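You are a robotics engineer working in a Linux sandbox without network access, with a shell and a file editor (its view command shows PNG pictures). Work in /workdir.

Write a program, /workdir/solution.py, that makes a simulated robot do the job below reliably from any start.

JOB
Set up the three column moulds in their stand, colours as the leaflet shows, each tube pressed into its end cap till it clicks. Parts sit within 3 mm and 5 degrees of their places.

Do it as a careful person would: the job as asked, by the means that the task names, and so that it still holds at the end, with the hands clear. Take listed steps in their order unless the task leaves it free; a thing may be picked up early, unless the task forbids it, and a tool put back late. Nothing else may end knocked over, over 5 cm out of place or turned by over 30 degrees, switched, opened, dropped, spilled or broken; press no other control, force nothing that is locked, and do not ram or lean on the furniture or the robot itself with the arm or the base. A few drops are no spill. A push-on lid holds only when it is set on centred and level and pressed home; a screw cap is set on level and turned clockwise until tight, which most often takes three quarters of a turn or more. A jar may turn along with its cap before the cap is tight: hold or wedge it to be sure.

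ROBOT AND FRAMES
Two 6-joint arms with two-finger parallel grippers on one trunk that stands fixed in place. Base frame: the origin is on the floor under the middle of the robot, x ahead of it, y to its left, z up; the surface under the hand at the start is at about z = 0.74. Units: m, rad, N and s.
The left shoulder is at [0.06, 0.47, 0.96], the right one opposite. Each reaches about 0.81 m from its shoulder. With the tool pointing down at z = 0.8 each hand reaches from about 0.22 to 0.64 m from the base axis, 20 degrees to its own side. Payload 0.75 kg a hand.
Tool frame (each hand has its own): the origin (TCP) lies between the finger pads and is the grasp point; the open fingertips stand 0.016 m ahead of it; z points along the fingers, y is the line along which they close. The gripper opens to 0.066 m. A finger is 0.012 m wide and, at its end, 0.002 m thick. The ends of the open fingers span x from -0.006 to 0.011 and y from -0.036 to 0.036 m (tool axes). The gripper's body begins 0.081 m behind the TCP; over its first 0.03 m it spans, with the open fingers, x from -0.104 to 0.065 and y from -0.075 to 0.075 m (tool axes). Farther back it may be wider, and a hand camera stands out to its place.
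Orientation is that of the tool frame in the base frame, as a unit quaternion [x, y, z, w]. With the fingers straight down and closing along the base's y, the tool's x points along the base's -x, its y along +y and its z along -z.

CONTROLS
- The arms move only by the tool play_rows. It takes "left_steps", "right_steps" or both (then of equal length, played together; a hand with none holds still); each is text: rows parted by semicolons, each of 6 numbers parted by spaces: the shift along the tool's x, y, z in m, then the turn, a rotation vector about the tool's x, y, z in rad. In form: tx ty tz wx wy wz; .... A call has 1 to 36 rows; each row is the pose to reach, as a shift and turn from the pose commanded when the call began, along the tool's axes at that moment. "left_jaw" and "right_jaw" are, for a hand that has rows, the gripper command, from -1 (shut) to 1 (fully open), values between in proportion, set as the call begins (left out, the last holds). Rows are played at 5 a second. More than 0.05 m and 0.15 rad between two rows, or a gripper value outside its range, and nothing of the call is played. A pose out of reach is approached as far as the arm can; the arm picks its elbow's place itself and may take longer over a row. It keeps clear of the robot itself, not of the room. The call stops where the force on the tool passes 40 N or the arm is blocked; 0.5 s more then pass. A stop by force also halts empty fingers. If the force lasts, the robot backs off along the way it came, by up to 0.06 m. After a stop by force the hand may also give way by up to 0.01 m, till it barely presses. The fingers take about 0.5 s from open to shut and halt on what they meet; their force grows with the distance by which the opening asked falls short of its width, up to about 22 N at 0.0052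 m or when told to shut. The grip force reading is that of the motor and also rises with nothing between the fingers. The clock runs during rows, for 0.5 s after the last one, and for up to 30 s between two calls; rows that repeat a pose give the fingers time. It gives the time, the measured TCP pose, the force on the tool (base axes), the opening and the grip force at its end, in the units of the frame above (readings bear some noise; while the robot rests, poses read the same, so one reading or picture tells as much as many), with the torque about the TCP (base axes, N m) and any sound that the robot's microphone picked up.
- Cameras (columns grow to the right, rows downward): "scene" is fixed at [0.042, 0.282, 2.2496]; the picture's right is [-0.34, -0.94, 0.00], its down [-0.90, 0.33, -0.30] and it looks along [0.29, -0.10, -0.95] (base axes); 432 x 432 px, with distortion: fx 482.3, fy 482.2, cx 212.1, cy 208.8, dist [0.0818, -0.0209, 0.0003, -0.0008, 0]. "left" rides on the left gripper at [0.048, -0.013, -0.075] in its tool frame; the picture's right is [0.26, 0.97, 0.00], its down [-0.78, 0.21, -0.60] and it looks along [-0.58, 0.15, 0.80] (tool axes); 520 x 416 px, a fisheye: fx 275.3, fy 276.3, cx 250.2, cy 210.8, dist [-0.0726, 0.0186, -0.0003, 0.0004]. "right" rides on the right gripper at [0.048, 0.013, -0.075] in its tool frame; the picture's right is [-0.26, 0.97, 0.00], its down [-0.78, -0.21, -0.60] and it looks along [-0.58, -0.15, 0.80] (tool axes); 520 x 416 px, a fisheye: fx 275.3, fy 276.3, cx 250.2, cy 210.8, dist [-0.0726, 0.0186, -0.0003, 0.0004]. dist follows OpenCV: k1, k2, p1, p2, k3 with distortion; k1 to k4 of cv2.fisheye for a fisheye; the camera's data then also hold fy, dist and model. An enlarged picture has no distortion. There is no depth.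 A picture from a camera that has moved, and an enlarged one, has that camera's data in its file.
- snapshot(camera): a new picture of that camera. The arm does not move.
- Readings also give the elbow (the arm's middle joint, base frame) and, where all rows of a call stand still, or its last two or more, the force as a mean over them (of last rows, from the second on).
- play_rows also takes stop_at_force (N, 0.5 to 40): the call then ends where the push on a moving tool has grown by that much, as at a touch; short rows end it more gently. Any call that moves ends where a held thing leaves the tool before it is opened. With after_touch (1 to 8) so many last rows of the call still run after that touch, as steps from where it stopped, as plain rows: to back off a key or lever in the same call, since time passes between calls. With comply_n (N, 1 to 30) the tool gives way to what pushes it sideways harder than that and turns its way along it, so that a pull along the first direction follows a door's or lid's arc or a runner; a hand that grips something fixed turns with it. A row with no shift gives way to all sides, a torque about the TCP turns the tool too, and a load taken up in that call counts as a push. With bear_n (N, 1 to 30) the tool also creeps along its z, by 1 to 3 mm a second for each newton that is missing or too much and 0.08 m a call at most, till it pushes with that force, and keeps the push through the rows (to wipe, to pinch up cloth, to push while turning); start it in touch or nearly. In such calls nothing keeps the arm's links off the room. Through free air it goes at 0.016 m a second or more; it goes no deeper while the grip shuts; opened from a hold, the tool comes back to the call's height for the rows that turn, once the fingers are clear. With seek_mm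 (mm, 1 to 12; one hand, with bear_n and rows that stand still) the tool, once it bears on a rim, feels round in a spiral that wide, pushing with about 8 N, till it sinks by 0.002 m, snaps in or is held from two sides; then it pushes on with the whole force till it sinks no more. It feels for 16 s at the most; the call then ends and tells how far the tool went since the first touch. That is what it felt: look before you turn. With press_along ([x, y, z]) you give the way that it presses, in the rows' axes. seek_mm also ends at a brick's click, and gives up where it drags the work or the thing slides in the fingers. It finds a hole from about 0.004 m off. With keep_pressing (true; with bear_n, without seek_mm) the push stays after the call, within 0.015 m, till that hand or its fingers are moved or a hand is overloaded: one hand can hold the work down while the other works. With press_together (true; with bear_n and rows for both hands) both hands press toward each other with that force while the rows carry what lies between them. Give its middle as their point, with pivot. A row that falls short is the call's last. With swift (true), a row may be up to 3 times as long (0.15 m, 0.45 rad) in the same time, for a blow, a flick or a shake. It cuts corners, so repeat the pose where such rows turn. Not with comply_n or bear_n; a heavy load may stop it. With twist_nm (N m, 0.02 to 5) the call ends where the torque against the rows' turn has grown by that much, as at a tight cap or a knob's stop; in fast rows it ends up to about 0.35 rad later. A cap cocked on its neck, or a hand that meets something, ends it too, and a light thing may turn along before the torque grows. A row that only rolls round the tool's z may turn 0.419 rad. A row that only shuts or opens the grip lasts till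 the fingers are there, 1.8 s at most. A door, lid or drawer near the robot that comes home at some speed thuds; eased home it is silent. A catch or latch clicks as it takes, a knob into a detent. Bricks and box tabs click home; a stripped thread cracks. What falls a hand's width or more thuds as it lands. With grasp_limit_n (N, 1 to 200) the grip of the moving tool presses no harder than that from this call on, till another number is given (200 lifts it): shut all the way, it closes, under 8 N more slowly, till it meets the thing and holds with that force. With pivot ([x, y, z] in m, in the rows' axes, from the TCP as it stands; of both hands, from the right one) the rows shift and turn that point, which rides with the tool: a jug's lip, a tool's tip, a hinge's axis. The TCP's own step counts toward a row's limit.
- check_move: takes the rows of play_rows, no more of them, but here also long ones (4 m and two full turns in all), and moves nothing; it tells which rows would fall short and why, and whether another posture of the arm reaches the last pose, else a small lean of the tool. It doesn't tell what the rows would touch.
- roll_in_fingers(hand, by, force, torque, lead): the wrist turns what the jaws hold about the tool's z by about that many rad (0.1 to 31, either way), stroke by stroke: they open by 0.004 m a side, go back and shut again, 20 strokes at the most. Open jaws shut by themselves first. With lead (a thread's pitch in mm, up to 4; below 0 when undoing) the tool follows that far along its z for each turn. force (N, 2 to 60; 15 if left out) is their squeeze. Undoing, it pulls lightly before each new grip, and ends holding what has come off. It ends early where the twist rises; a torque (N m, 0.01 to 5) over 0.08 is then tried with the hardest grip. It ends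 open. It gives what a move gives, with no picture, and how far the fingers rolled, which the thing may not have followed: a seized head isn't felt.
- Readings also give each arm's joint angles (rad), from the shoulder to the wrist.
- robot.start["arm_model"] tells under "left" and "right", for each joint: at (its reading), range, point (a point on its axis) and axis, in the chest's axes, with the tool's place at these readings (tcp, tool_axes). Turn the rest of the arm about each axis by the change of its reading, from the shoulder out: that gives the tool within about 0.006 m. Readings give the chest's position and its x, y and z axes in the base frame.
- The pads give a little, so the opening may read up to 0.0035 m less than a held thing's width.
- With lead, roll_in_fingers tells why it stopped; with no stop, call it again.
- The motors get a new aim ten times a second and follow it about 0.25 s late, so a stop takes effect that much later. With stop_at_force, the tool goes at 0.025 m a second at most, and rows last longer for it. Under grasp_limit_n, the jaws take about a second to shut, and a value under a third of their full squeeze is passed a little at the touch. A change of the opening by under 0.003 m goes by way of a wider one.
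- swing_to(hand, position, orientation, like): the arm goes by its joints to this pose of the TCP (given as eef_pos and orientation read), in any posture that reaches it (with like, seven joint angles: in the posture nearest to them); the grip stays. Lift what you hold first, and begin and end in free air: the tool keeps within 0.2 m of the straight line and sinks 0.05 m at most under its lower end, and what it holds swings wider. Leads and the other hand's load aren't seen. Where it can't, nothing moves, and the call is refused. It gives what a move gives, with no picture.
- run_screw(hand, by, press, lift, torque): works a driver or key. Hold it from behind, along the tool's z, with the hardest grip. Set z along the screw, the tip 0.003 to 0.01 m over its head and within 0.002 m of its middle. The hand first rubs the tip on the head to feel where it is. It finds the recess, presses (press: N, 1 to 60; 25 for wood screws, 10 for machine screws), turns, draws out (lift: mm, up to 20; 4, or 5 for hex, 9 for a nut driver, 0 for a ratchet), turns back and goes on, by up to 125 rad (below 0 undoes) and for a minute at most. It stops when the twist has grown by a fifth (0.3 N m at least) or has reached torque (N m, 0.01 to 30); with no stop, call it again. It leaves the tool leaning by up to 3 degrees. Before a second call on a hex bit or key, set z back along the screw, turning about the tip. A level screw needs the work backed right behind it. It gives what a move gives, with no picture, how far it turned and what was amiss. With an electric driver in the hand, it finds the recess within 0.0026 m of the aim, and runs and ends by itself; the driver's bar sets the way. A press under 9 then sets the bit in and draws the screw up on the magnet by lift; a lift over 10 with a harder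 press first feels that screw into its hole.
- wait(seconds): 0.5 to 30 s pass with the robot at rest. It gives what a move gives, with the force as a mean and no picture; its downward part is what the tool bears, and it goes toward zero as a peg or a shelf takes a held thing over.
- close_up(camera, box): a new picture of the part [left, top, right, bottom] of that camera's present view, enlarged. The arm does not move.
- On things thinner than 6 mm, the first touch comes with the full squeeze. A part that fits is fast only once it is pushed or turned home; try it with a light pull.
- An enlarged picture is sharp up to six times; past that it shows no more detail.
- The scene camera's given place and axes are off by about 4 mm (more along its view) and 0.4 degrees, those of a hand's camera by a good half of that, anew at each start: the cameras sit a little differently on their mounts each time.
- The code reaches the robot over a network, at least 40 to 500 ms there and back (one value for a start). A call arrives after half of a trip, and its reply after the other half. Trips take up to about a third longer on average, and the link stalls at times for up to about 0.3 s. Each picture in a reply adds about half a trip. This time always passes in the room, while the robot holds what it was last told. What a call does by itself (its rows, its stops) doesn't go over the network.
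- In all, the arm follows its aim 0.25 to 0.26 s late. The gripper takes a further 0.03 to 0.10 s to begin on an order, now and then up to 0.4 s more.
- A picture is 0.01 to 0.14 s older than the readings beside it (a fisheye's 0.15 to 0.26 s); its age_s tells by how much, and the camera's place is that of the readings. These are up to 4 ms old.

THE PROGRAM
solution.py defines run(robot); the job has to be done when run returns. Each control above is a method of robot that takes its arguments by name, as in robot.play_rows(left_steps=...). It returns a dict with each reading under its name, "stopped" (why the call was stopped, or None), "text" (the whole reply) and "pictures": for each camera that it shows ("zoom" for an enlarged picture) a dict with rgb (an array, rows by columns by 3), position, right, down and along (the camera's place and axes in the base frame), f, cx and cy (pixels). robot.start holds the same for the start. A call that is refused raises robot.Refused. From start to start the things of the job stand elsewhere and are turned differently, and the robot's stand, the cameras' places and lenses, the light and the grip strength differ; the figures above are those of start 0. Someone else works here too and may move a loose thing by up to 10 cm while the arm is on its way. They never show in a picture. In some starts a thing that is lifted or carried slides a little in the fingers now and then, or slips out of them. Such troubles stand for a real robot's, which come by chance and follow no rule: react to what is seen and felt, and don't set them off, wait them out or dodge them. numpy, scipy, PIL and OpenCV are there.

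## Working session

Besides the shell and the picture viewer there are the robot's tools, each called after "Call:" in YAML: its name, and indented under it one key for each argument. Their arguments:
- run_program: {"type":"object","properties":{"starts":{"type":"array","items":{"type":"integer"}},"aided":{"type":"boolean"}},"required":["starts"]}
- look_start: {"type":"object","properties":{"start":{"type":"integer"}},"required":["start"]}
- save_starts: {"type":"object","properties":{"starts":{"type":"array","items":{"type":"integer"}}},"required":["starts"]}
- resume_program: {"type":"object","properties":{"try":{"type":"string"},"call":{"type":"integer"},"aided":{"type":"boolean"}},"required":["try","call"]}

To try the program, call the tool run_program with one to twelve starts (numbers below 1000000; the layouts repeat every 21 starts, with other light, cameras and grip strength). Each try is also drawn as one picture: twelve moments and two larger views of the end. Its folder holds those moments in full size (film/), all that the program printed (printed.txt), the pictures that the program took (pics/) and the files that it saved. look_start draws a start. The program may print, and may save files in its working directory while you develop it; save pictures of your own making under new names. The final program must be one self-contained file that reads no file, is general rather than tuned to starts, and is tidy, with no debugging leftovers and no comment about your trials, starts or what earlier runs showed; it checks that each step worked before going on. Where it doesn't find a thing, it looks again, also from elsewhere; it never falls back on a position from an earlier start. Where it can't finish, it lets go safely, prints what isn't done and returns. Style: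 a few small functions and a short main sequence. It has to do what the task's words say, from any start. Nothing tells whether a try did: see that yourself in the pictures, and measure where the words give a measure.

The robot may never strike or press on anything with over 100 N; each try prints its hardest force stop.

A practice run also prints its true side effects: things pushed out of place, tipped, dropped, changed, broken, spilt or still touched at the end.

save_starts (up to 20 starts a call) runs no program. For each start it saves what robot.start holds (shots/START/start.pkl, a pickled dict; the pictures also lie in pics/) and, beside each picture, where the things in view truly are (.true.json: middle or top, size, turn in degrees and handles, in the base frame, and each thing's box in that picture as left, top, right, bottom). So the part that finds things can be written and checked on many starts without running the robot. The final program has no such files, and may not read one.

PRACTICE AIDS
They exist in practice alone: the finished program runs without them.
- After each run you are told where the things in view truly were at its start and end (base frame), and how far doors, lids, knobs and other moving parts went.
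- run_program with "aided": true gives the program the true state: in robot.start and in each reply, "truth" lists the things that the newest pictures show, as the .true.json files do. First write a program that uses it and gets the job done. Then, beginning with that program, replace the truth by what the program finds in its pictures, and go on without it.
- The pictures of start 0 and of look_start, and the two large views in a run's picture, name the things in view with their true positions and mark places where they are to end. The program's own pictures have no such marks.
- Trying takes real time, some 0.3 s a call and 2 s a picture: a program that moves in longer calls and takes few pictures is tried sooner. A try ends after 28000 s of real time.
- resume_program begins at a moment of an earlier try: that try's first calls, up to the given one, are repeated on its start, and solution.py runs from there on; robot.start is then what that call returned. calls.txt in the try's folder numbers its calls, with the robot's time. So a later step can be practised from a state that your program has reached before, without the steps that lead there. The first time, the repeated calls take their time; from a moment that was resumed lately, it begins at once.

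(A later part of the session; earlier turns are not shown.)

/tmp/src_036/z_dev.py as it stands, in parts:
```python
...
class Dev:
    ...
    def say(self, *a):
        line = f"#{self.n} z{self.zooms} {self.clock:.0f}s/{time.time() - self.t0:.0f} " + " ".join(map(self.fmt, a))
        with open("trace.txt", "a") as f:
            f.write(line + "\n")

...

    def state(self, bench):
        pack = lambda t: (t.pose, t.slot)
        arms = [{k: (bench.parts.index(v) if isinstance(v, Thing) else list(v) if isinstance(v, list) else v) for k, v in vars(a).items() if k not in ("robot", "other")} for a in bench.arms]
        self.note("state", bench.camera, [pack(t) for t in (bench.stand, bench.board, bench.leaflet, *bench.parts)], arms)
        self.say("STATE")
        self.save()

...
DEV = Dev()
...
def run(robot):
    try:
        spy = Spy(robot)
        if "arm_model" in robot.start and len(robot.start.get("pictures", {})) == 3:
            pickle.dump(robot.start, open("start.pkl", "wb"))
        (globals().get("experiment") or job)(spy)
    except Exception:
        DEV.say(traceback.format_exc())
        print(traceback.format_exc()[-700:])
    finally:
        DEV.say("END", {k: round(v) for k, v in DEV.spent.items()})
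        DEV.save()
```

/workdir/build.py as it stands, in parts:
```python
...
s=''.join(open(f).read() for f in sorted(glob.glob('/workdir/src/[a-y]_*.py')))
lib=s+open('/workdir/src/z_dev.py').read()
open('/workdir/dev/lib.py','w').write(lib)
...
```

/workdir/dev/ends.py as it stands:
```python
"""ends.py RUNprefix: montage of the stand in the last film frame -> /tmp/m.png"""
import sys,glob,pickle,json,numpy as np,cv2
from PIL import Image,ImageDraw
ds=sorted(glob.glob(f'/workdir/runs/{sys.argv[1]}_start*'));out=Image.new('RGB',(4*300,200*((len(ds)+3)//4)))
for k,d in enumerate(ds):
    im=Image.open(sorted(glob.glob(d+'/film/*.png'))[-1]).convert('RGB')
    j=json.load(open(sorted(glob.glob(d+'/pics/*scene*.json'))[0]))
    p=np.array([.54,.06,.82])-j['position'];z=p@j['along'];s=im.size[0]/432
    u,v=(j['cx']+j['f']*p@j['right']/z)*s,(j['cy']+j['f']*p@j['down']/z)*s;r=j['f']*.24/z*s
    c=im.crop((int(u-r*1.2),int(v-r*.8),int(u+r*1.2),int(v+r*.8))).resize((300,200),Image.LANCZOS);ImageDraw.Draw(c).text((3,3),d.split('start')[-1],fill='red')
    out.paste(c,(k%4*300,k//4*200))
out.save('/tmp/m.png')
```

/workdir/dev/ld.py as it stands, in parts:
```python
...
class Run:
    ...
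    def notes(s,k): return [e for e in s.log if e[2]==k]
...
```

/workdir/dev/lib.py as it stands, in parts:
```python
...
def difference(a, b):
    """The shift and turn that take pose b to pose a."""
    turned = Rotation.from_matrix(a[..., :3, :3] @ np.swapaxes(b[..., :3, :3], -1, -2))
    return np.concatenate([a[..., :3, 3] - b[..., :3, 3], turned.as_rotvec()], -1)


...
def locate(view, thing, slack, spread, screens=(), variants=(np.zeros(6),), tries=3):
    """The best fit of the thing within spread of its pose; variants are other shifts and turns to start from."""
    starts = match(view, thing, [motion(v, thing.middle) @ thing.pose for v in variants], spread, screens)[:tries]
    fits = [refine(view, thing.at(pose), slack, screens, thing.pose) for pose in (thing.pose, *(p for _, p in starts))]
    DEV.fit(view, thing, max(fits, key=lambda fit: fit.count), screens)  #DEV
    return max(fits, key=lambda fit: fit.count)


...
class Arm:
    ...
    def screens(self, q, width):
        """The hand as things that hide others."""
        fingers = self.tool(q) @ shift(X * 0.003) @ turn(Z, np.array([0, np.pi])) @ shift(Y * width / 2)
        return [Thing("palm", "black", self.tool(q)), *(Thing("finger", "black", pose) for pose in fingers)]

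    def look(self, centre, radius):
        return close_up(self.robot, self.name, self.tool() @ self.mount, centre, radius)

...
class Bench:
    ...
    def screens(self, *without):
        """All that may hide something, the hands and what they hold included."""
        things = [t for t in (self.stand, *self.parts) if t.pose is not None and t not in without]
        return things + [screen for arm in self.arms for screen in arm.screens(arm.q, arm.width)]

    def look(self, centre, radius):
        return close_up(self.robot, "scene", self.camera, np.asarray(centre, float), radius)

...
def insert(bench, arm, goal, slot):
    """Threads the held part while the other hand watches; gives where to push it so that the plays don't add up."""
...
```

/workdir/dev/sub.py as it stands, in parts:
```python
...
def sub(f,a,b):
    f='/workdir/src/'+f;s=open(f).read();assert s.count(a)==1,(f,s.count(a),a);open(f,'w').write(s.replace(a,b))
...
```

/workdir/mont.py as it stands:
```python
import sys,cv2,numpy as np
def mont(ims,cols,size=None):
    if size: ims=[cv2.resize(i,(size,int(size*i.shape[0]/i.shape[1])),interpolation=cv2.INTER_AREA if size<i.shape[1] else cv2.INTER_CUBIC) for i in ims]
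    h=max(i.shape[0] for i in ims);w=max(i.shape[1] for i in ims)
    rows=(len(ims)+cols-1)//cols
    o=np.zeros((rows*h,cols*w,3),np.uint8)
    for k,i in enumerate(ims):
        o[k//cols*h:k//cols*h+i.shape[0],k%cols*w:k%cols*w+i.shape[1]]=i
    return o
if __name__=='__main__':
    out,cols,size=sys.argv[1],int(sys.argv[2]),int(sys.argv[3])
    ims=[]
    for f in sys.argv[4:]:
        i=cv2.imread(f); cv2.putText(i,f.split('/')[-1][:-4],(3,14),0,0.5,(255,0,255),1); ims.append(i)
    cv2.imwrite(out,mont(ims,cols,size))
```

View /tmp/m.png

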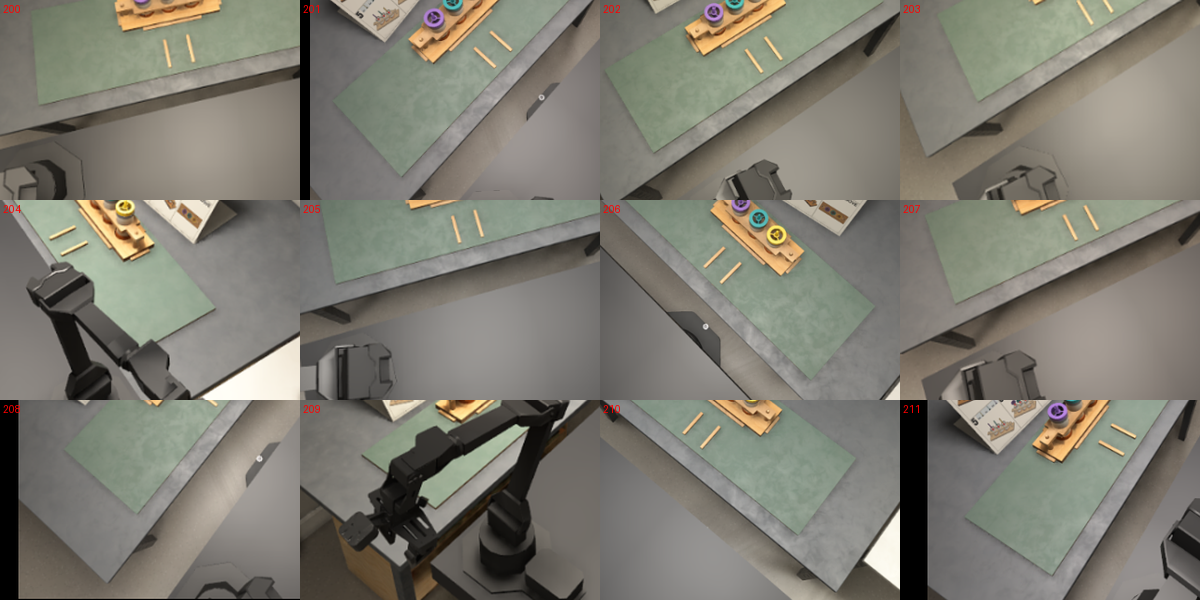

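```bash
cd /workdir && python3 -c "
from PIL import Image;import glob
print(Image.open(sorted(glob.glob('runs/036_start200/film/*.png'))[-1]).size)"; sed -i 's|s=im.size\[0\]/432|s=1|; s|\*.24/z|*.3/z|; s|\[.54,.06,.82\]|[.62,.06,.82]|' dev/ends.py; python3 dev/ends.py 036
```

```text
(640, 400)
```

View /tmp/m.png

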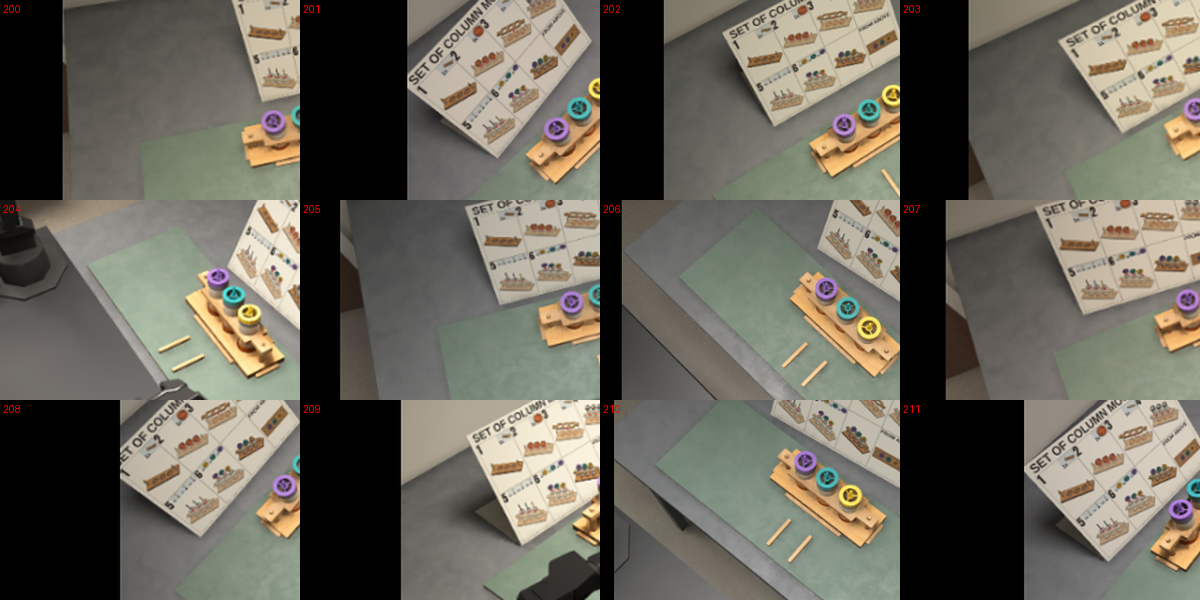

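```bash
cd /workdir && sed -i "s|s=1$|s=400/432|; s|;r=j\['f'\]|;u+=120;r=j['f']|" dev/ends.py; python3 dev/ends.py 036
```

```text
(no output)
```

View /tmp/m.png

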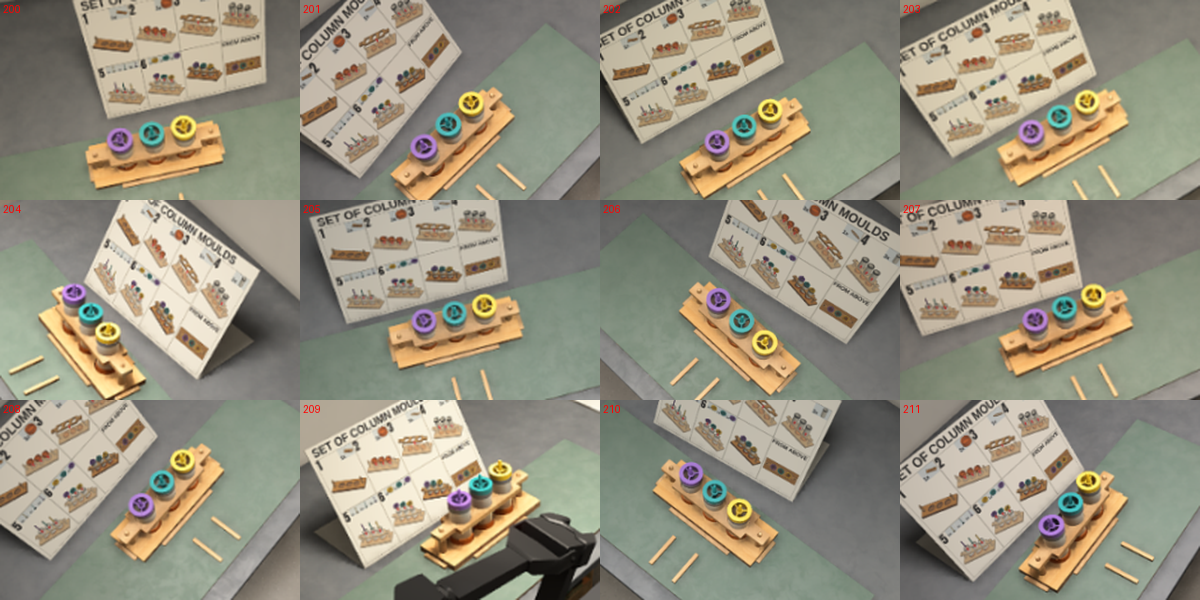

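```bash
cd /workdir && python3 - <<'E'
import sys;sys.path.insert(0,'dev')
from sub import *
sub('z_dev.py','''    def state(self, bench):
''','''    def drift(self):
        bench = self.bench
        view = bench.look(bench.stand.middle, 0.19)
        fit = locate(view, bench.stand, (0.003, 0.003, 0.00005, 0.0002, 0.0002, 0.02), 0.004, bench.screens(bench.stand))
        self.say("DRIFT", fit, difference(fit.pose, bench.stand.pose))

    def state(self, bench):
        self.bench = bench
''')
sub('z_dev.py','''or job)(spy)
''','''or job)(spy)
        hasattr(DEV, "bench") and DEV.drift()
''')
E
python3 build.py dev
```

```text
1506 lines
```

Call:
run_program:
  starts: [212,213,214,215,216,217,218,219,220,224,225,232]

```text
start 212: the program ran to its end; ended at 1286 s after 514 calls; force stops 0; side effects: none; picture: runs/037_start212/film.png
truly, at the start (base frame, m): yoke middle [0.347, 0.12, 0.765], turned -90.0 degrees; end cap middle [0.347, 0.335, 0.761], turned -90.0 degrees; pull-through rod middle [0.555, -0.146, 0.824], turned -37.0 degrees; rod guide middle [0.341, -0.095, 0.759], turned 129.0 degrees; end cap middle [0.347, 0.421, 0.761], turned -90.0 degrees; pull-through rod middle [0.442, -0.269, 0.824], turned 57.0 degrees; rod guide middle [0.31, -0.28, 0.759], turned 64.0 degrees; end cap middle [0.378, 0.562, 0.758], turned 89.0 degrees; pull-through rod middle [0.569, -0.371, 0.815], turned -101.0 degrees; rod guide middle [0.416, -0.368, 0.75], turned 128.0 degrees; mould tube middle [0.492, 0.335, 0.804], turned 90.0 degrees; mould tube middle [0.492, 0.421, 0.804], turned 90.0 degrees; mould tube middle [0.512, 0.62, 0.766], turned 1.0 degrees; column mould board middle [0.432, 0.12, 0.749], turned -90.0 degrees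; column stand middle [0.502, 0.12, 0.793], turned -90.0 degrees; leaflet middle [0.73, 0.086, 0.873], turned -90.0 degrees
truly, at the end (base frame, m): yoke middle [0.501, 0.121, 0.823], turned -90.0 degrees; end cap middle [0.501, 0.049, 0.771], turned 73.0 degrees; pull-through rod middle [0.501, 0.193, 0.838], turned 19.0 degrees; rod guide middle [0.501, 0.193, 0.876], turned 159.0 degrees; end cap middle [0.502, 0.121, 0.771], turned -70.0 degrees; pull-through rod middle [0.501, 0.122, 0.838], turned 157.0 degrees; rod guide middle [0.502, 0.121, 0.876], turned 164.0 degrees; end cap middle [0.501, 0.193, 0.771], turned -102.0 degrees; pull-through rod middle [0.5, 0.05, 0.838], turned 11.0 degrees; rod guide middle [0.501, 0.049, 0.876], turned -91.0 degrees; mould tube middle [0.501, 0.049, 0.818], turned 34.0 degrees; mould tube middle [0.502, 0.121, 0.818], turned 41.0 degrees; mould tube middle [0.501, 0.193, 0.818], turned -10.0 degrees

start 213: the program ran to its end; ended at 1250 s after 472 calls; force stops 0; side effects: none; picture: runs/037_start213/film.png
truly, at the start (base frame, m): yoke middle [0.397, 0.02, 0.765], turned -90.0 degrees; end cap middle [0.397, 0.235, 0.761], turned -90.0 degrees; pull-through rod middle [0.591, -0.265, 0.824], turned -108.0 degrees; rod guide middle [0.592, -0.361, 0.759], turned 11.0 degrees; end cap middle [0.397, 0.321, 0.761], turned -90.0 degrees; pull-through rod middle [0.515, -0.391, 0.824], turned 50.0 degrees; rod guide middle [0.367, -0.247, 0.759], turned -12.0 degrees; end cap middle [0.406, 0.455, 0.759], turned 8.0 degrees; pull-through rod middle [0.336, -0.461, 0.815], turned -108.0 degrees; rod guide middle [0.31, -0.364, 0.754], turned -96.0 degrees; mould tube middle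 [0.542, 0.235, 0.804], turned 90.0 degrees; mould tube middle [0.542, 0.321, 0.804], turned 90.0 degrees; mould tube middle [0.469, 0.534, 0.766], turned -158.0 degrees; column mould board middle [0.482, 0.02, 0.749], turned -90.0 degrees; column stand middle [0.552, 0.02, 0.793], turned -90.0 degrees
truly, at the end (base frame, m): yoke middle [0.552, 0.019, 0.823], turned -90.0 degrees; end cap middle [0.552, -0.053, 0.771], turned -137.0 degrees; pull-through rod middle [0.553, 0.09, 0.838], turned -30.0 degrees; rod guide middle [0.554, 0.09, 0.876], turned 62.0 degrees; end cap middle [0.552, 0.019, 0.771], turned 152.0 degrees; pull-through rod middle [0.552, 0.018, 0.838], turned 1.0 degrees; rod guide middle [0.552, 0.019, 0.876], turned -143.0 degrees; end cap middle [0.553, 0.09, 0.771], turned -58.0 degrees; pull-through rod middle [0.553, -0.053, 0.838], turned 178.0 degrees; rod guide middle [0.552, -0.053, 0.876], turned 155.0 degrees; mould tube middle [0.552, -0.053, 0.818], turned 20.0 degrees; mould tube middle [0.552, 0.019, 0.818], turned 0.0 degrees; mould tube middle [0.553, 0.09, 0.818], turned -174.0 degrees

start 214: the program ran to its end; ended at 1195 s after 481 calls; force stops 0; side effects: none; picture: runs/037_start214/film.png
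truly, at the start (base frame, m): yoke middle [0.397, 0.02, 0.765], turned -90.0 degrees; end cap middle [0.397, 0.235, 0.761], turned -90.0 degrees; pull-through rod middle [0.577, -0.378, 0.824], turned -94.0 degrees; rod guide middle [0.494, -0.201, 0.759], turned 147.0 degrees; end cap middle [0.397, 0.321, 0.761], turned -90.0 degrees; pull-through rod middle [0.303, -0.334, 0.815], turned 157.0 degrees; rod guide middle [0.368, -0.469, 0.75], turned -103.0 degrees; end cap middle [0.422, 0.451, 0.76], turned -81.0 degrees; pull-through rod middle [0.497, -0.327, 0.824], turned -12.0 degrees; rod guide middle [0.345, -0.187, 0.759], turned -117.0 degrees; mould tube middle [0.542, 0.235, 0.804], turned 90.0 degrees; mould tube middle [0.542, 0.321, 0.804], turned 90.0 degrees; mould tube middle [0.586, 0.524, 0.766], turned 6.0 degrees; column mould board middle [0.482, 0.02, 0.749], turned -90.0 degrees; column stand middle [0.552, 0.02, 0.793], turned -90.0 degrees
truly, at the end (base frame, m): yoke middle [0.552, 0.02, 0.823], turned -90.0 degrees; end cap middle [0.552, -0.052, 0.771], turned 146.0 degrees; pull-through rod middle [0.552, 0.093, 0.838], turned -154.0 degrees; rod guide middle [0.552, 0.092, 0.876], turned 178.0 degrees; end cap middle [0.553, 0.02, 0.771], turned 146.0 degrees; pull-through rod middle [0.554, 0.02, 0.838], turned 36.0 degrees; rod guide middle [0.553, 0.02, 0.876], turned 158.0 degrees; end cap middle [0.552, 0.092, 0.771], turned -162.0 degrees; pull-through rod middle [0.551, -0.051, 0.838], turned 56.0 degrees; rod guide middle [0.551, -0.052, 0.876], turned 53.0 degrees; mould tube middle [0.552, -0.052, 0.818], turned -11.0 degrees; mould tube middle [0.553, 0.02, 0.818], turned -2.0 degrees; mould tube middle [0.552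, 0.092, 0.818], turned -5.0 degrees

start 215: the program ran to its end; ended at 1297 s after 496 calls; force stops 0; side effects: none; picture: runs/037_start215/film.png
truly, at the start (base frame, m): yoke middle [0.397, -0.03, 0.765], turned -90.0 degrees; end cap middle [0.397, 0.185, 0.761], turned -90.0 degrees; pull-through rod middle [0.487, -0.32, 0.824], turned 179.0 degrees; rod guide middle [0.389, -0.336, 0.759], turned -40.0 degrees; end cap middle [0.397, 0.271, 0.761], turned -90.0 degrees; pull-through rod middle [0.586, -0.346, 0.824], turned -77.0 degrees; rod guide middle [0.412, -0.549, 0.75], turned 152.0 degrees; end cap middle [0.528, 0.468, 0.752], turned -23.0 degrees; pull-through rod middle [0.468, -0.444, 0.824], turned 79.0 degrees; rod guide middle [0.397, -0.245, 0.759], turned -90.0 degrees; mould tube middle [0.542, 0.185, 0.804], turned 90.0 degrees; mould tube middle [0.542, 0.271, 0.804], turned 90.0 degrees; mould tube middle [0.531, 0.361, 0.804], turned 0.0 degrees; column mould board middle [0.482, -0.03, 0.749], turned -90.0 degrees; column stand middle [0.552, -0.03, 0.793], turned -90.0 degrees
truly, at the end (base frame, m): yoke middle [0.552, -0.029, 0.823], turned -90.0 degrees; end cap middle [0.553, -0.101, 0.771], turned 167.0 degrees; pull-through rod middle [0.554, 0.044, 0.838], turned -82.0 degrees; rod guide middle [0.553, 0.043, 0.876], turned -149.0 degrees; end cap middle [0.552, -0.029, 0.771], turned 161.0 degrees; pull-through rod middle [0.552, -0.028, 0.838], turned -26.0 degrees; rod guide middle [0.552, -0.029, 0.876], turned 63.0 degrees; end cap middle [0.553, 0.043, 0.771], turned 77.0 degrees; pull-through rod middle [0.554, -0.101, 0.838], turned 150.0 degrees; rod guide middle [0.553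, -0.101, 0.876], turned 10.0 degrees; mould tube middle [0.553, -0.101, 0.818], turned 33.0 degrees; mould tube middle [0.552, -0.029, 0.818], turned -8.0 degrees; mould tube middle [0.553, 0.043, 0.818], turned -101.0 degrees
Trying again: the orange cap is not where it was.

start 216: the program ran to its end; ended at 1058 s after 464 calls; force stops 0; side effects: none; picture: runs/037_start216/film.png
truly, at the start (base frame, m): yoke middle [0.397, 0.02, 0.765], turned -90.0 degrees; end cap middle [0.397, 0.235, 0.761], turned -90.0 degrees; pull-through rod middle [0.491, -0.393, 0.824], turned 149.0 degrees; rod guide middle [0.622, -0.307, 0.759], turned 114.0 degrees; end cap middle [0.397, 0.321, 0.761], turned -90.0 degrees; pull-through rod middle [0.615, -0.459, 0.815], turned 66.0 degrees; rod guide middle [0.321, -0.366, 0.756], turned 8.0 degrees; end cap middle [0.397, 0.407, 0.761], turned -90.0 degrees; pull-through rod middle [0.345, -0.215, 0.824], turned -93.0 degrees; rod guide middle [0.424, -0.296, 0.759], turned 104.0 degrees; mould tube middle [0.542, 0.235, 0.804], turned 90.0 degrees; mould tube middle [0.542, 0.321, 0.804], turned 90.0 degrees; mould tube middle [0.635, 0.528, 0.795], turned -167.0 degrees; column mould board middle [0.482, 0.02, 0.749], turned -90.0 degrees; column stand middle [0.552, 0.02, 0.793], turned -90.0 degrees
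truly, at the end (base frame, m): yoke middle [0.552, 0.02, 0.823], turned -90.0 degrees; end cap middle [0.552, -0.053, 0.771], turned -162.0 degrees; pull-through rod middle [0.553, 0.091, 0.838], turned -114.0 degrees; rod guide middle [0.552, 0.09, 0.876], turned 125.0 degrees; end cap middle [0.552, 0.019, 0.771], turned 149.0 degrees; pull-through rod middle [0.552, 0.019, 0.838], turned 171.0 degrees; rod guide middle [0.551, 0.02, 0.876], turned -102.0 degrees; end cap middle [0.552, 0.091, 0.771], turned 105.0 degrees; pull-through rod middle [0.552, -0.054, 0.838], turned -10.0 degrees; rod guide middle [0.552, -0.054, 0.876], turned -154.0 degrees; mould tube middle [0.552, -0.053, 0.818], turned -10.0 degrees; mould tube middle [0.552, 0.019, 0.818], turned 121.0 degrees; mould tube middle [0.552, 0.091, 0.818], turned 153.0 degrees
Trying again: the yellow guide is not where it was.

start 217: the program ran to its end; ended at 1215 s after 509 calls; force stops 0; side effects: none; picture: runs/037_start217/film.png
truly, at the start (base frame, m): yoke middle [0.447, 0.07, 0.765], turned -90.0 degrees; end cap middle [0.447, 0.285, 0.761], turned -90.0 degrees; pull-through rod middle [0.393, -0.343, 0.824], turned 8.0 degrees; rod guide middle [0.458, -0.419, 0.75], turned 74.0 degrees; end cap middle [0.447, 0.371, 0.761], turned -90.0 degrees; pull-through rod middle [0.352, -0.133, 0.815], turned 178.0 degrees; rod guide middle [0.661, -0.438, 0.75], turned -163.0 degrees; end cap middle [0.481, 0.506, 0.759], turned 175.0 degrees; pull-through rod middle [0.626, -0.156, 0.824], turned -138.0 degrees; rod guide middle [0.359, 0.064, 0.751], turned 90.0 degrees; mould tube middle [0.592, 0.285, 0.804], turned 90.0 degrees; mould tube middle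 [0.592, 0.371, 0.804], turned 90.0 degrees; mould tube middle [0.666, 0.575, 0.795], turned -154.0 degrees; column mould board middle [0.532, 0.07, 0.749], turned -90.0 degrees; column stand middle [0.602, 0.07, 0.793], turned -90.0 degrees
truly, at the end (base frame, m): yoke middle [0.602, 0.069, 0.823], turned -90.0 degrees; end cap middle [0.602, -0.003, 0.771], turned -134.0 degrees; pull-through rod middle [0.601, 0.142, 0.838], turned 77.0 degrees; rod guide middle [0.602, 0.141, 0.876], turned 164.0 degrees; end cap middle [0.602, 0.07, 0.771], turned -27.0 degrees; pull-through rod middle [0.601, 0.07, 0.838], turned -112.0 degrees; rod guide middle [0.602, 0.069, 0.876], turned -174.0 degrees; end cap middle [0.601, 0.141, 0.771], turned 46.0 degrees; pull-through rod middle [0.601, -0.003, 0.838], turned -95.0 degrees; rod guide middle [0.601, -0.003, 0.876], turned 119.0 degrees; mould tube middle [0.602, -0.003, 0.818], turned 1.0 degrees; mould tube middle [0.602, 0.07, 0.818], turned 112.0 degrees; mould tube middle [0.601, 0.141, 0.818], turned 147.0 degrees

start 218: the program ran to its end; ended at 1079 s after 461 calls; force stops 0; side effects: none; picture: runs/037_start218/film.png
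truly, at the start (base frame, m): yoke middle [0.397, 0.02, 0.765], turned -90.0 degrees; end cap middle [0.397, 0.235, 0.761], turned -90.0 degrees; pull-through rod middle [0.305, -0.13, 0.815], turned 160.0 degrees; rod guide middle [0.607, -0.299, 0.759], turned 174.0 degrees; end cap middle [0.397, 0.321, 0.761], turned -90.0 degrees; pull-through rod middle [0.35, -0.373, 0.824], turned -72.0 degrees; rod guide middle [0.477, -0.42, 0.756], turned -146.0 degrees; end cap middle [0.364, 0.405, 0.761], turned 163.0 degrees; pull-through rod middle [0.45, -0.184, 0.824], turned 118.0 degrees; rod guide middle [0.381, -0.302, 0.759], turned -172.0 degrees; mould tube middle [0.542, 0.235, 0.804], turned 90.0 degrees; mould tube middle [0.514, 0.37, 0.804], turned -50.0 degrees; mould tube middle [0.42, 0.549, 0.795], turned 10.0 degrees; column mould board middle [0.482, 0.02, 0.749], turned -90.0 degrees; column stand middle [0.552, 0.02, 0.793], turned -90.0 degrees
truly, at the end (base frame, m): yoke middle [0.551, 0.021, 0.823], turned -90.0 degrees; end cap middle [0.551, -0.051, 0.771], turned -143.0 degrees; pull-through rod middle [0.552, 0.093, 0.838], turned 171.0 degrees; rod guide middle [0.552, 0.093, 0.876], turned -126.0 degrees; end cap middle [0.551, 0.021, 0.771], turned 149.0 degrees; pull-through rod middle [0.551, 0.022, 0.838], turned -162.0 degrees; rod guide middle [0.551, 0.021, 0.876], turned -32.0 degrees; end cap middle [0.552, 0.093, 0.771], turned 53.0 degrees; pull-through rod middle [0.551, -0.05, 0.838], turned 80.0 degrees; rod guide middle [0.551, -0.051, 0.876], turned 50.0 degrees; mould tube middle [0.551, -0.051, 0.818], turned -10.0 degrees; mould tube middle [0.551, 0.021, 0.818], turned -161.0 degrees; mould tube middle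 [0.552, 0.093, 0.818], turned -121.0 degrees

start 219: the program ran to its end; ended at 1118 s after 473 calls; force stops 0; side effects: none; picture: runs/037_start219/film.png
truly, at the start (base frame, m): yoke middle [0.397, 0.02, 0.765], turned -90.0 degrees; end cap middle [0.397, 0.235, 0.761], turned -90.0 degrees; pull-through rod middle [0.359, -0.456, 0.815], turned 44.0 degrees; rod guide middle [0.577, -0.246, 0.759], turned -176.0 degrees; end cap middle [0.397, 0.321, 0.761], turned -90.0 degrees; pull-through rod middle [0.587, -0.486, 0.815], turned 161.0 degrees; rod guide middle [0.571, -0.337, 0.759], turned 15.0 degrees; end cap middle [0.409, 0.513, 0.752], turned 137.0 degrees; pull-through rod middle [0.557, -0.177, 0.824], turned -87.0 degrees; rod guide middle [0.316, -0.245, 0.755], turned 72.0 degrees; mould tube middle [0.542, 0.235, 0.804], turned 90.0 degrees; mould tube middle [0.542, 0.321, 0.804], turned 90.0 degrees; mould tube middle [0.509, 0.504, 0.795], turned 135.0 degrees; column mould board middle [0.482, 0.02, 0.749], turned -90.0 degrees; column stand middle [0.552, 0.02, 0.793], turned -90.0 degrees; leaflet middle [0.778, -0.02, 0.873], turned -98.0 degrees
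truly, at the end (base frame, m): yoke middle [0.552, 0.019, 0.823], turned -90.0 degrees; end cap middle [0.552, -0.053, 0.771], turned -165.0 degrees; pull-through rod middle [0.552, 0.091, 0.838], turned 158.0 degrees; rod guide middle [0.553, 0.091, 0.876], turned -115.0 degrees; end cap middle [0.552, 0.018, 0.771], turned -32.0 degrees; pull-through rod middle [0.552, 0.018, 0.838], turned -77.0 degrees; rod guide middle [0.552, 0.019, 0.876], turned -14.0 degrees; end cap middle [0.552, 0.091, 0.771], turned -124.0 degrees; pull-through rod middle [0.551, -0.053, 0.838], turned -34.0 degrees; rod guide middle [0.551, -0.053, 0.876], turned -37.0 degrees; mould tube middle [0.552, -0.053, 0.818], turned -10.0 degrees; mould tube middle [0.552, 0.018, 0.818], turned 120.0 degrees; mould tube middle [0.552, 0.091, 0.818], turned 124.0 degrees

start 220: the program ran to its end; ended at 1178 s after 503 calls; force stops 0; side effects: none; picture: runs/037_start220/film.png
truly, at the start (base frame, m): yoke middle [0.447, 0.07, 0.765], turned -90.0 degrees; end cap middle [0.447, 0.285, 0.761], turned -90.0 degrees; pull-through rod middle [0.556, -0.411, 0.815], turned 51.0 degrees; rod guide middle [0.427, -0.423, 0.75], turned 137.0 degrees; end cap middle [0.447, 0.371, 0.761], turned -90.0 degrees; pull-through rod middle [0.526, -0.137, 0.824], turned -98.0 degrees; rod guide middle [0.372, -0.271, 0.757], turned -104.0 degrees; end cap middle [0.481, 0.498, 0.761], turned 36.0 degrees; pull-through rod middle [0.663, -0.122, 0.824], turned 77.0 degrees; rod guide middle [0.36, 0.019, 0.754], turned 72.0 degrees; mould tube middle [0.585, 0.273, 0.804], turned -83.0 degrees; mould tube middle [0.592, 0.371, 0.804], turned 90.0 degrees; mould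 tube middle [0.613, 0.458, 0.804], turned -77.0 degrees; column mould board middle [0.532, 0.07, 0.749], turned -90.0 degrees; column stand middle [0.602, 0.07, 0.793], turned -90.0 degrees
truly, at the end (base frame, m): yoke middle [0.601, 0.07, 0.823], turned -90.0 degrees; end cap middle [0.601, -0.002, 0.771], turned -137.0 degrees; pull-through rod middle [0.602, 0.141, 0.838], turned 121.0 degrees; rod guide middle [0.602, 0.141, 0.876], turned -143.0 degrees; end cap middle [0.602, 0.07, 0.771], turned 160.0 degrees; pull-through rod middle [0.602, 0.069, 0.838], turned -36.0 degrees; rod guide middle [0.602, 0.07, 0.876], turned 38.0 degrees; end cap middle [0.602, 0.142, 0.771], turned -15.0 degrees; pull-through rod middle [0.601, -0.002, 0.838], turned 117.0 degrees; rod guide middle [0.601, -0.002, 0.876], turned 113.0 degrees; mould tube middle [0.601, -0.002, 0.818], turned 179.0 degrees; mould tube middle [0.602, 0.07, 0.818], turned 20.0 degrees; mould tube middle [0.602, 0.142, 0.818], turned -105.0 degrees

start 224: the program ran to its end; ended at 1233 s after 495 calls; force stops 0; side effects: none; picture: runs/037_start224/film.png
truly, at the start (base frame, m): yoke middle [0.397, 0.07, 0.765], turned -90.0 degrees; end cap middle [0.397, 0.285, 0.761], turned -90.0 degrees; pull-through rod middle [0.623, -0.173, 0.824], turned 77.0 degrees; rod guide middle [0.451, -0.261, 0.759], turned 34.0 degrees; end cap middle [0.42, 0.396, 0.761], turned 160.0 degrees; pull-through rod middle [0.555, -0.209, 0.824], turned 115.0 degrees; rod guide middle [0.404, -0.408, 0.75], turned 32.0 degrees; end cap middle [0.394, 0.482, 0.761], turned -178.0 degrees; pull-through rod middle [0.684, -0.447, 0.752], turned 180.0 degrees; rod guide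 middle [0.336, -0.159, 0.759], turned -170.0 degrees; mould tube middle [0.542, 0.285, 0.804], turned 90.0 degrees; mould tube middle [0.542, 0.371, 0.804], turned 90.0 degrees; mould tube middle [0.533, 0.558, 0.795], turned -20.0 degrees; column mould board middle [0.482, 0.07, 0.749], turned -90.0 degrees; column stand middle [0.552, 0.07, 0.793], turned -90.0 degrees; leaflet middle [0.755, 0.121, 0.873], turned -88.0 degrees
truly, at the end (base frame, m): yoke middle [0.551, 0.07, 0.823], turned -90.0 degrees; end cap middle [0.551, -0.002, 0.771], turned -33.0 degrees; pull-through rod middle [0.55, 0.141, 0.838], turned 93.0 degrees; rod guide middle [0.55, 0.142, 0.876], turned 85.0 degrees; end cap middle [0.552, 0.069, 0.771], turned -158.0 degrees; pull-through rod middle [0.551, 0.07, 0.838], turned -171.0 degrees; rod guide middle [0.552, 0.069, 0.876], turned -17.0 degrees; end cap middle [0.551, 0.142, 0.771], turned 54.0 degrees; pull-through rod middle [0.55, -0.003, 0.838], turned -12.0 degrees; rod guide middle [0.551, -0.003, 0.876], turned -70.0 degrees; mould tube middle [0.551, -0.002, 0.818], turned -10.0 degrees; mould tube middle [0.552, 0.069, 0.818], turned 91.0 degrees; mould tube middle [0.551, 0.142, 0.818], turned -50.0 degrees

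start 225: the program ran to its end; ended at 1257 s after 463 calls; force stops 0; side effects: none; picture: runs/037_start225/film.png
truly, at the start (base frame, m): yoke middle [0.297, 0.07, 0.765], turned -90.0 degrees; end cap middle [0.297, 0.285, 0.761], turned -90.0 degrees; pull-through rod middle [0.298, -0.317, 0.824], turned -97.0 degrees; rod guide middle [0.502, -0.224, 0.759], turned -14.0 degrees; end cap middle [0.297, 0.371, 0.761], turned -90.0 degrees; pull-through rod middle [0.294, -0.237, 0.824], turned -137.0 degrees; rod guide middle [0.535, -0.34, 0.757], turned -62.0 degrees; end cap middle [0.364, 0.561, 0.752], turned -93.0 degrees; pull-through rod middle [0.198, -0.176, 0.815], turned 90.0 degrees; rod guide middle [0.406, -0.454, 0.75], turned -119.0 degrees; mould tube middle [0.442, 0.285, 0.804], turned 90.0 degrees; mould tube middle [0.442, 0.371, 0.804], turned 90.0 degrees; mould tube middle [0.599, 0.471, 0.766], turned -85.0 degrees; column mould board middle [0.382, 0.07, 0.749], turned -90.0 degrees; column stand middle [0.452, 0.07, 0.793], turned -90.0 degrees; leaflet middle [0.686, 0.084, 0.873], turned -83.0 degrees
truly, at the end (base frame, m): yoke middle [0.451, 0.069, 0.823], turned -90.0 degrees; end cap middle [0.451, -0.002, 0.771], turned 78.0 degrees; pull-through rod middle [0.45, 0.141, 0.838], turned 173.0 degrees; rod guide middle [0.451, 0.141, 0.876], turned 36.0 degrees; end cap middle [0.451, 0.07, 0.771], turned 40.0 degrees; pull-through rod middle [0.451, 0.069, 0.838], turned 150.0 degrees; rod guide middle [0.451, 0.069, 0.876], turned 50.0 degrees; end cap middle [0.451, 0.141, 0.771], turned 150.0 degrees; pull-through rod middle [0.451, -0.003, 0.838], turned 141.0 degrees; rod guide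 middle [0.452, -0.003, 0.876], turned 151.0 degrees; mould tube middle [0.451, -0.002, 0.818], turned 101.0 degrees; mould tube middle [0.451, 0.07, 0.818], turned 41.0 degrees; mould tube middle [0.451, 0.141, 0.818], turned 175.0 degrees

start 232: the program ran to its end; ended at 1565 s after 588 calls; force stops 0; side effects: none; picture: runs/037_start232/film.png
truly, at the start (base frame, m): yoke middle [0.397, 0.07, 0.765], turned -90.0 degrees; end cap middle [0.397, 0.285, 0.761], turned -90.0 degrees; pull-through rod middle [0.657, -0.415, 0.815], turned -50.0 degrees; rod guide middle [0.453, -0.154, 0.759], turned -64.0 degrees; end cap middle [0.397, 0.371, 0.761], turned -90.0 degrees; pull-through rod middle [0.736, -0.203, 0.752], turned 92.0 degrees; rod guide middle [0.421, -0.265, 0.759], turned 54.0 degrees; end cap middle [0.396, 0.519, 0.757], turned -14.0 degrees; pull-through rod middle [0.594, -0.138, 0.824], turned -84.0 degrees; rod guide middle [0.316, -0.17, 0.755], turned -175.0 degrees; mould tube middle [0.542, 0.285, 0.804], turned 90.0 degrees; mould tube middle [0.542, 0.371, 0.804], turned 90.0 degrees; mould tube middle [0.509, 0.562, 0.766], turned 175.0 degrees; column mould board middle [0.482, 0.07, 0.749], turned -90.0 degrees; column stand middle [0.552, 0.07, 0.793], turned -90.0 degrees
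truly, at the end (base frame, m): yoke middle [0.552, 0.071, 0.823], turned -90.0 degrees; end cap middle [0.552, -0.001, 0.771], turned -46.0 degrees; pull-through rod middle [0.551, 0.143, 0.838], turned 40.0 degrees; rod guide middle [0.552, 0.143, 0.876], turned -25.0 degrees; end cap middle [0.552, 0.07, 0.771], turned 160.0 degrees; pull-through rod middle [0.552, 0.071, 0.838], turned 101.0 degrees; rod guide middle [0.552, 0.07, 0.876], turned 74.0 degrees; end cap middle [0.551, 0.143, 0.771], turned 116.0 degrees; pull-through rod middle [0.551, -0.001, 0.838], turned -31.0 degrees; rod guide middle [0.552, -0.001, 0.876], turned 35.0 degrees; mould tube middle [0.552, -0.001, 0.818], turned 3.0 degrees; mould tube middle [0.552, 0.07, 0.818], turned 89.0 degrees; mould tube middle [0.551, 0.143, 0.818], turned 111.0 degrees
Trying again: the yellow guide has left the fingers.
```

```bash
cd /workdir; grep -H DRIFT runs/037*/trace.txt | cut -c10-; grep -c MISSED runs/037*/trace.txt | grep -v ':0'; n=$(grep -n SETBACK runs/037_start232/trace.txt | head -1 | cut -d: -f1); sed -n "$((n-14)),$((n+1))p" runs/037_start232/trace.txt | cut -c1-220; sed -n "$n,\$p" runs/037_start232/trace.txt | grep -E 'yellow guide|shut' | grep -v try | head -20 | cut -c1-200
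```

```text
start212/trace.txt:#514 z206 1286s/2182 DRIFT fit[(513.4 123.8 749.0 t0.0) s0.89 n186] <-0.5 0.7 -0.0|0.0 -0.0 0.2>
start213/trace.txt:#472 z197 1249s/2255 DRIFT fit[(550.9 22.9 749.0 t0.0) s0.88 n156] <0.5 -0.4 0.0|0.0 0.0 -0.1>
start214/trace.txt:#481 z204 1194s/2181 DRIFT fit[(554.4 22.4 749.0 t0.0) s0.85 n179] <0.7 -0.6 0.0|0.0 -0.0 -0.1>
start215/trace.txt:#496 z223 1296s/2203 DRIFT fit[(564.7 -22.8 749.0 t0.0) s0.93 n195] <0.1 0.3 -0.0|0.0 -0.0 -0.1>
start216/trace.txt:#464 z204 1058s/1998 DRIFT fit[(558.0 18.0 749.0 t0.0) s0.87 n188] <0.3 -0.3 0.0|-0.0 -0.0 -0.2>
start217/trace.txt:#509 z196 1215s/2192 DRIFT fit[(604.3 67.5 749.0 t0.0) s0.91 n197] <0.0 -0.3 0.0|-0.0 0.0 0.3>
start218/trace.txt:#461 z198 1078s/2062 DRIFT fit[(546.3 2.3 749.0 t0.0) s0.86 n189] <0.0 0.2 -0.0|0.0 -0.0 -0.0>
start219/trace.txt:#473 z201 1118s/2128 DRIFT fit[(562.6 16.6 749.0 t0.0) s0.90 n183] <0.2 -0.7 0.0|-0.0 -0.0 -0.2>
start220/trace.txt:#503 z196 1178s/2129 DRIFT fit[(595.5 68.0 749.0 t0.0) s0.91 n187] <-0.6 0.3 -0.0|-0.0 -0.0 0.1>
start224/trace.txt:#495 z202 1233s/2132 DRIFT fit[(548.4 64.6 749.0 t0.0) s0.91 n193] <-0.3 0.2 0.0|-0.0 0.0 0.1>
start225/trace.txt:#463 z200 1257s/2290 DRIFT fit[(448.8 68.9 749.0 t0.0) s0.91 n191] <-0.4 0.2 -0.0|-0.0 -0.0 0.1>
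start232/trace.txt:#588 z222 1565s/2576 DRIFT fit[(548.4 72.4 749.0 t0.0) s0.95 n198] <-0.3 0.1 -0.0|0.0 0.0 -0.1>
runs/037_start214/trace.txt:1
runs/037_start215/trace.txt:1
runs/037_start218/trace.txt:1
runs/037_start232/trace.txt:1
#501 z194 1313s/2316 steady 193 left s0.63 n278 <2.2 0.5 0.4|-0.3 0.6 0.2>
#501 z194 1313s/2317 steady 194 right s0.68 n384 <3.6 -1.7 1.0|0.1 0.7 0.2>
#501 z194 1313s/2317   view 193 teal guide fit[(552.1 71.3 865.9 t1.8) s0.73 n95] <3.4 -1.0 0.5|0.0 1.8 -0.0>
#501 z194 1313s/2318   view 194 teal guide fit[(552.2 71.1 865.9 t1.6) s0.85 n128] <3.6 -1.2 0.5|0.8 1.4 -0.0>
#501 z194 1313s/2318 PLACED teal guide <3.6 -1.1 0.3|0.6 1.5 -0.0> None
#501 z194 1313s/2318 STATE
#501 z194 1313s/2318 plan yellow guide plan[1.6 right h26 lean40 goal (548.4 0.3 865.4 t0.0)]
#501 z194 1313s/2318 travel left spare 0.00
#503 z194 1326s/2324 travel right spare 0.11
#507 z195 1340s/2333 eyed yellow guide fit[(316.2 -167.8 748.0 t14.7) s0.78 n117] <1.7 -1.3 2.4|0.9 0.9 -2.8>
#509 z196 1343s/2336 eyed yellow guide fit[(316.3 -167.7 747.8 t14.8) s0.75 n98] <0.1 0.1 -0.2|0.1 -0.1 0.0>
#511 z196 1347s/2338 shut 0.0530 <-0.5 0.2 -0.1|0.1 -0.1 0.1>
#512 z196 1350s/2340 travel right spare 0.23
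#513 z196 1353s/2343 REPLY play_rows stopped in row 15 (right hand): the held thing left the tool; the commanded pose is now the measured one ['stopped in row 15 (right hand): the held thing left the tool; the commanded 
#514 z196 1355s/2344 SETBACK the yellow guide has left the fingers
#514 z196 1355s/2344 STATE
#514 z196 1355s/2344 SETBACK the yellow guide has left the fingers
#523 z203 1364s/2361 inspect yellow guide fit[(456.5 -186.3 770.0 t179.9) s0.74 n183]
#523 z203 1364s/2377 plan yellow guide plan[12.7 right h3 lean-136 goal (465.3 -264.8 776.5 t90.0)]
#527 z204 1404s/2394 eyed yellow guide fit[(459.2 -186.2 771.2 t179.3) s0.70 n118] <2.7 0.1 1.2|-0.1 0.8 -0.0>
#529 z205 1407s/2397 eyed yellow guide fit[(459.1 -186.3 771.3 t179.2) s0.74 n120] <-0.1 -0.1 0.1|-0.0 0.1 -0.0>
#531 z205 1412s/2400 shut 0.0522 <0.2 -0.5 1.2|-0.1 -0.1 0.1>
#539 z205 1434s/2424 plan yellow guide plan[6.2 right h21 lean-40 goal (360.3 -37.0 749.0 t0.0)]
#542 z206 1446s/2433 eyed yellow guide fit[(467.0 -264.7 776.1 t89.0) s0.77 n114] <0.5 -1.0 -1.3|8.8 -7.4 -0.2>
#544 z207 1450s/2435 eyed yellow guide fit[(467.0 -264.9 776.1 t88.8) s0.77 n111] <-0.0 -0.3 0.1|0.2 0.2 -0.0>
#546 z207 1454s/2438 shut 0.0522 <-0.5 -0.1 0.2|-0.0 0.1 -0.3>
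#553 z207 1470s/2455 plan yellow guide plan[1.8 right h26 lean40 goal (548.4 0.3 865.4 t0.0)]
#556 z208 1478s/2461 eyed yellow guide fit[(360.2 -36.6 751.2 t0.5) s0.77 n115] <-0.6 -0.6 -1.9|-0.2 0.5 0.0>
#558 z209 1481s/2464 eyed yellow guide fit[(360.0 -36.7 751.0 t0.6) s0.75 n110] <-0.2 -0.1 -0.2|0.0 0.1 -0.0>
#561 z209 1486s/2468 shut 0.0537 <1.2 -0.7 0.8|0.3 -0.1 -0.4>
#566 z211 1502s/2488   view 210 yellow guide fit[(551.7 -2.0 929.0 t1.0) s0.74 n83] <2.0 -3.2 -0.4|-0.4 1.2 0.0>
#566 z211 1502s/2488   view 211 yellow guide fit[(550.6 -1.6 930.1 t0.9) s0.68 n78] <0.9 -2.8 0.6|0.1 1.0 0.0>
#566 z211 1502s/2488 OFF yellow guide rod <1.1 -1.4 22.3|0.1 0.8 -0.1> None
#569 z213 1507s/2497   view 212 yellow guide fit[(550.9 0.4 915.0 t0.3) s0.72 n81] <0.1 -0.3 -0.7|-0.3 0.2 0.0>
#569 z213 1507s/2497   view 213 yellow guide fit[(550.2 0.7 916.0 t0.4) s0.68 n77] <-0.6 0.0 0.2|0.3 0.0 0.0>
#569 z213 1507s/2497 OFF yellow guide rod <0.4 0.8 8.3|0.2 0.0 -0.1> None
```

```bash
cd /workdir && for f in $(grep -l 'has left the fingers' runs/0{15,18,19,20,26,33,36,37}_*/printed.txt runs/0{18,19,20,26,33,37}_*/trace.txt | xargs -n1 dirname | sort -u); do s=${f##*start}; echo "$f layout $((s%21)) $(grep -h 'left the fingers' $f/printed.txt | tr '\n' ' ')"; [ -f $f/trace.txt ] && grep -E 'shut|held thing| plan ' $f/trace.txt | grep -B2 'held thing' | cut -c1-130; done; cd dev; python3 - <<'E'
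from ld import *
r=Run('037_start232')
for e in r.notes('call'):
    d=e[5]
    if 509<e[0]<515 or 560<e[0]<565: print(e[0],e[3],d.get('clock'),d.get('right_eef_pos'),d.get('right_gripper_width'),d.get('right_gripper_force'))
E
ls ../runs | awk -F'start' '$2%21==1' | tr '\n' ' '
```

```text
runs/018_start65 layout 2 Trying again: the orange cap has left the fingers. 
#77 z45 223s/355 plan orange cap plan[1.9 left h26 lean-16 goal (499.4 121.9 759.2 t0.0)]
#84 z47 239s/370 shut 0.0559 <-0.0 0.5 -0.8|0.1 0.3 -0.2>
#85 z47 242s/372 REPLY play_rows stopped in row 7 (left hand): the held thing left the tool; the commanded pose is now the measure
runs/018_start68 layout 5 Trying again: the white tube has left the fingers. 
#238 z101 566s/780 plan white tube plan[0.5 left h108 lean40 goal (547.6 39.9 763.2 t0.0)]
#245 z103 580s/790 shut 0.0528 <-0.1 0.1 0.2|-0.0 0.0 -0.0>
#247 z103 587s/796 REPLY play_rows stopped in row 18 (left hand): the held thing left the tool; the commanded pose is now the meas
runs/018_start73 layout 10 Trying again: the wooden yoke has left the fingers. 
#133 z67 306s/463 plan wooden yoke plan[1.1 left h17 lean40 goal (600.9 65.2 817.2 t0.0)]
#140 z69 318s/473 shut 0.0195 <0.5 -0.8 0.7|-0.2 -0.2 0.1>
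#142 z69 323s/477 REPLY play_rows stopped in row 9 (left hand): the held thing left the tool; the commanded pose is now the measur
runs/018_start82 layout 19 Trying again: the white tube has left the fingers. 
#216 z93 517s/692 plan white tube plan[0.8 left h108 lean48 goal (602.5 18.1 763.2 t0.0)]
#227 z95 537s/704 shut 0.0531 <-0.7 0.6 -0.2|0.1 0.1 0.1>
#228 z95 539s/706 REPLY play_rows stopped in row 7 (left hand): the held thing left the tool; the commanded pose is now the measur
runs/019_start103 layout 19 Trying again: the white tube has left the fingers. 
#233 z101 557s/751 plan white tube plan[0.5 left h108 lean40 goal (604.6 94.8 763.2 t0.0)]
#240 z103 573s/765 shut 0.0539 <-0.1 -0.2 -0.1|0.0 -0.1 0.2>
#242 z103 578s/769 REPLY play_rows stopped in row 10 (left hand): the held thing left the tool; the commanded pose is now the meas
runs/019_start92 layout 8 Trying again: the teal guide has left the fingers. 
#391 z165 961s/1219 plan teal guide plan[2.9 right h20 lean-48 goal (562.0 25.6 865.4 t0.0)]
#401 z167 993s/1238 shut 0.0540 <-0.6 -0.1 -2.3|-0.2 0.2 0.0>
#403 z167 998s/1242 REPLY play_rows stopped in row 9 (right hand): the held thing left the tool; the commanded pose is now the mea
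runs/019_start95 layout 11 Trying again: the white tube has left the fingers. 
#221 z104 512s/760 plan white tube plan[0.1 left h108 lean16 goal (497.6 138.2 763.2 t0.0)]
#228 z106 527s/773 shut 0.0525 <0.5 -0.7 0.3|-0.1 -0.0 -0.0>
#230 z106 531s/778 REPLY play_rows stopped in row 9 (left hand): the held thing left the tool; the commanded pose is now the measu
runs/020_start111 layout 6 Trying again: the orange cap has left the fingers. 
#100 z51 267s/416 plan orange cap plan[3.4 left h24 lean-32 goal (549.6 84.9 759.2 t0.0)]
#107 z53 284s/433 shut 0.0553 <0.6 -1.3 -0.0|-0.2 -0.3 -0.1>
#109 z53 289s/439 REPLY play_rows stopped in row 10 (left hand): the held thing left the tool; the commanded pose is now the measu
runs/033_start1080 layout 9 Trying again: the teal rod has left the fingers. 
#302 z149 994s/1533 plan teal rod plan[1.2 right h138 lean48 goal (543.9 14.8 763.2 t0.0)]
#309 z151 1013s/1545 shut 0.0061 <-0.2 0.6 -0.2|0.0 -0.0 0.1>
#311 z151 1019s/1550 REPLY play_rows stopped in row 11 (right hand): the held thing left the tool; the commanded pose is now the m
runs/036_start211 layout 1 Trying again: the yellow guide has left the fingers. 
runs/037_start232 layout 1 Trying again: the yellow guide has left the fingers. 
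#501 z194 1313s/2318 plan yellow guide plan[1.6 right h26 lean40 goal (548.4 0.3 865.4 t0.0)]
#511 z196 1347s/2338 shut 0.0530 <-0.5 0.2 -0.1|0.1 -0.1 0.1>
#513 z196 1353s/2343 REPLY play_rows stopped in row 15 (right hand): the held thing left the tool; the commanded pose is now the m
510 play_rows 1345.9 [0.3152, -0.1692, 0.7749] 0.066 0.0
511 play_rows 1347.4 [0.315, -0.1691, 0.7752] 0.053 33.2
512 play_rows 1349.5 [0.3145, -0.17, 0.8148] 0.053 32.6
513 play_rows 1353.3 [0.4507, -0.0906, 0.9068] 0.0 25.8
514 play_rows 1355.0 [0.4484, -0.0913, 0.905] 0.066 0.1
561 play_rows 1486.4 [0.3616, -0.045, 0.7751] 0.0537 32.9
562 play_rows 1488.5 [0.3612, -0.0452, 0.8143] 0.0537 33.4
563 play_rows 1494.1 [0.5531, -0.007, 0.9585] 0.0537 33.3
564 play_rows 1501.7 [0.5525, -0.0076, 0.958] 0.0537 32.8
002_start1 010_start1 012_start43 018_start64 020_start106 024_start148 036_start211 037_start232 
```

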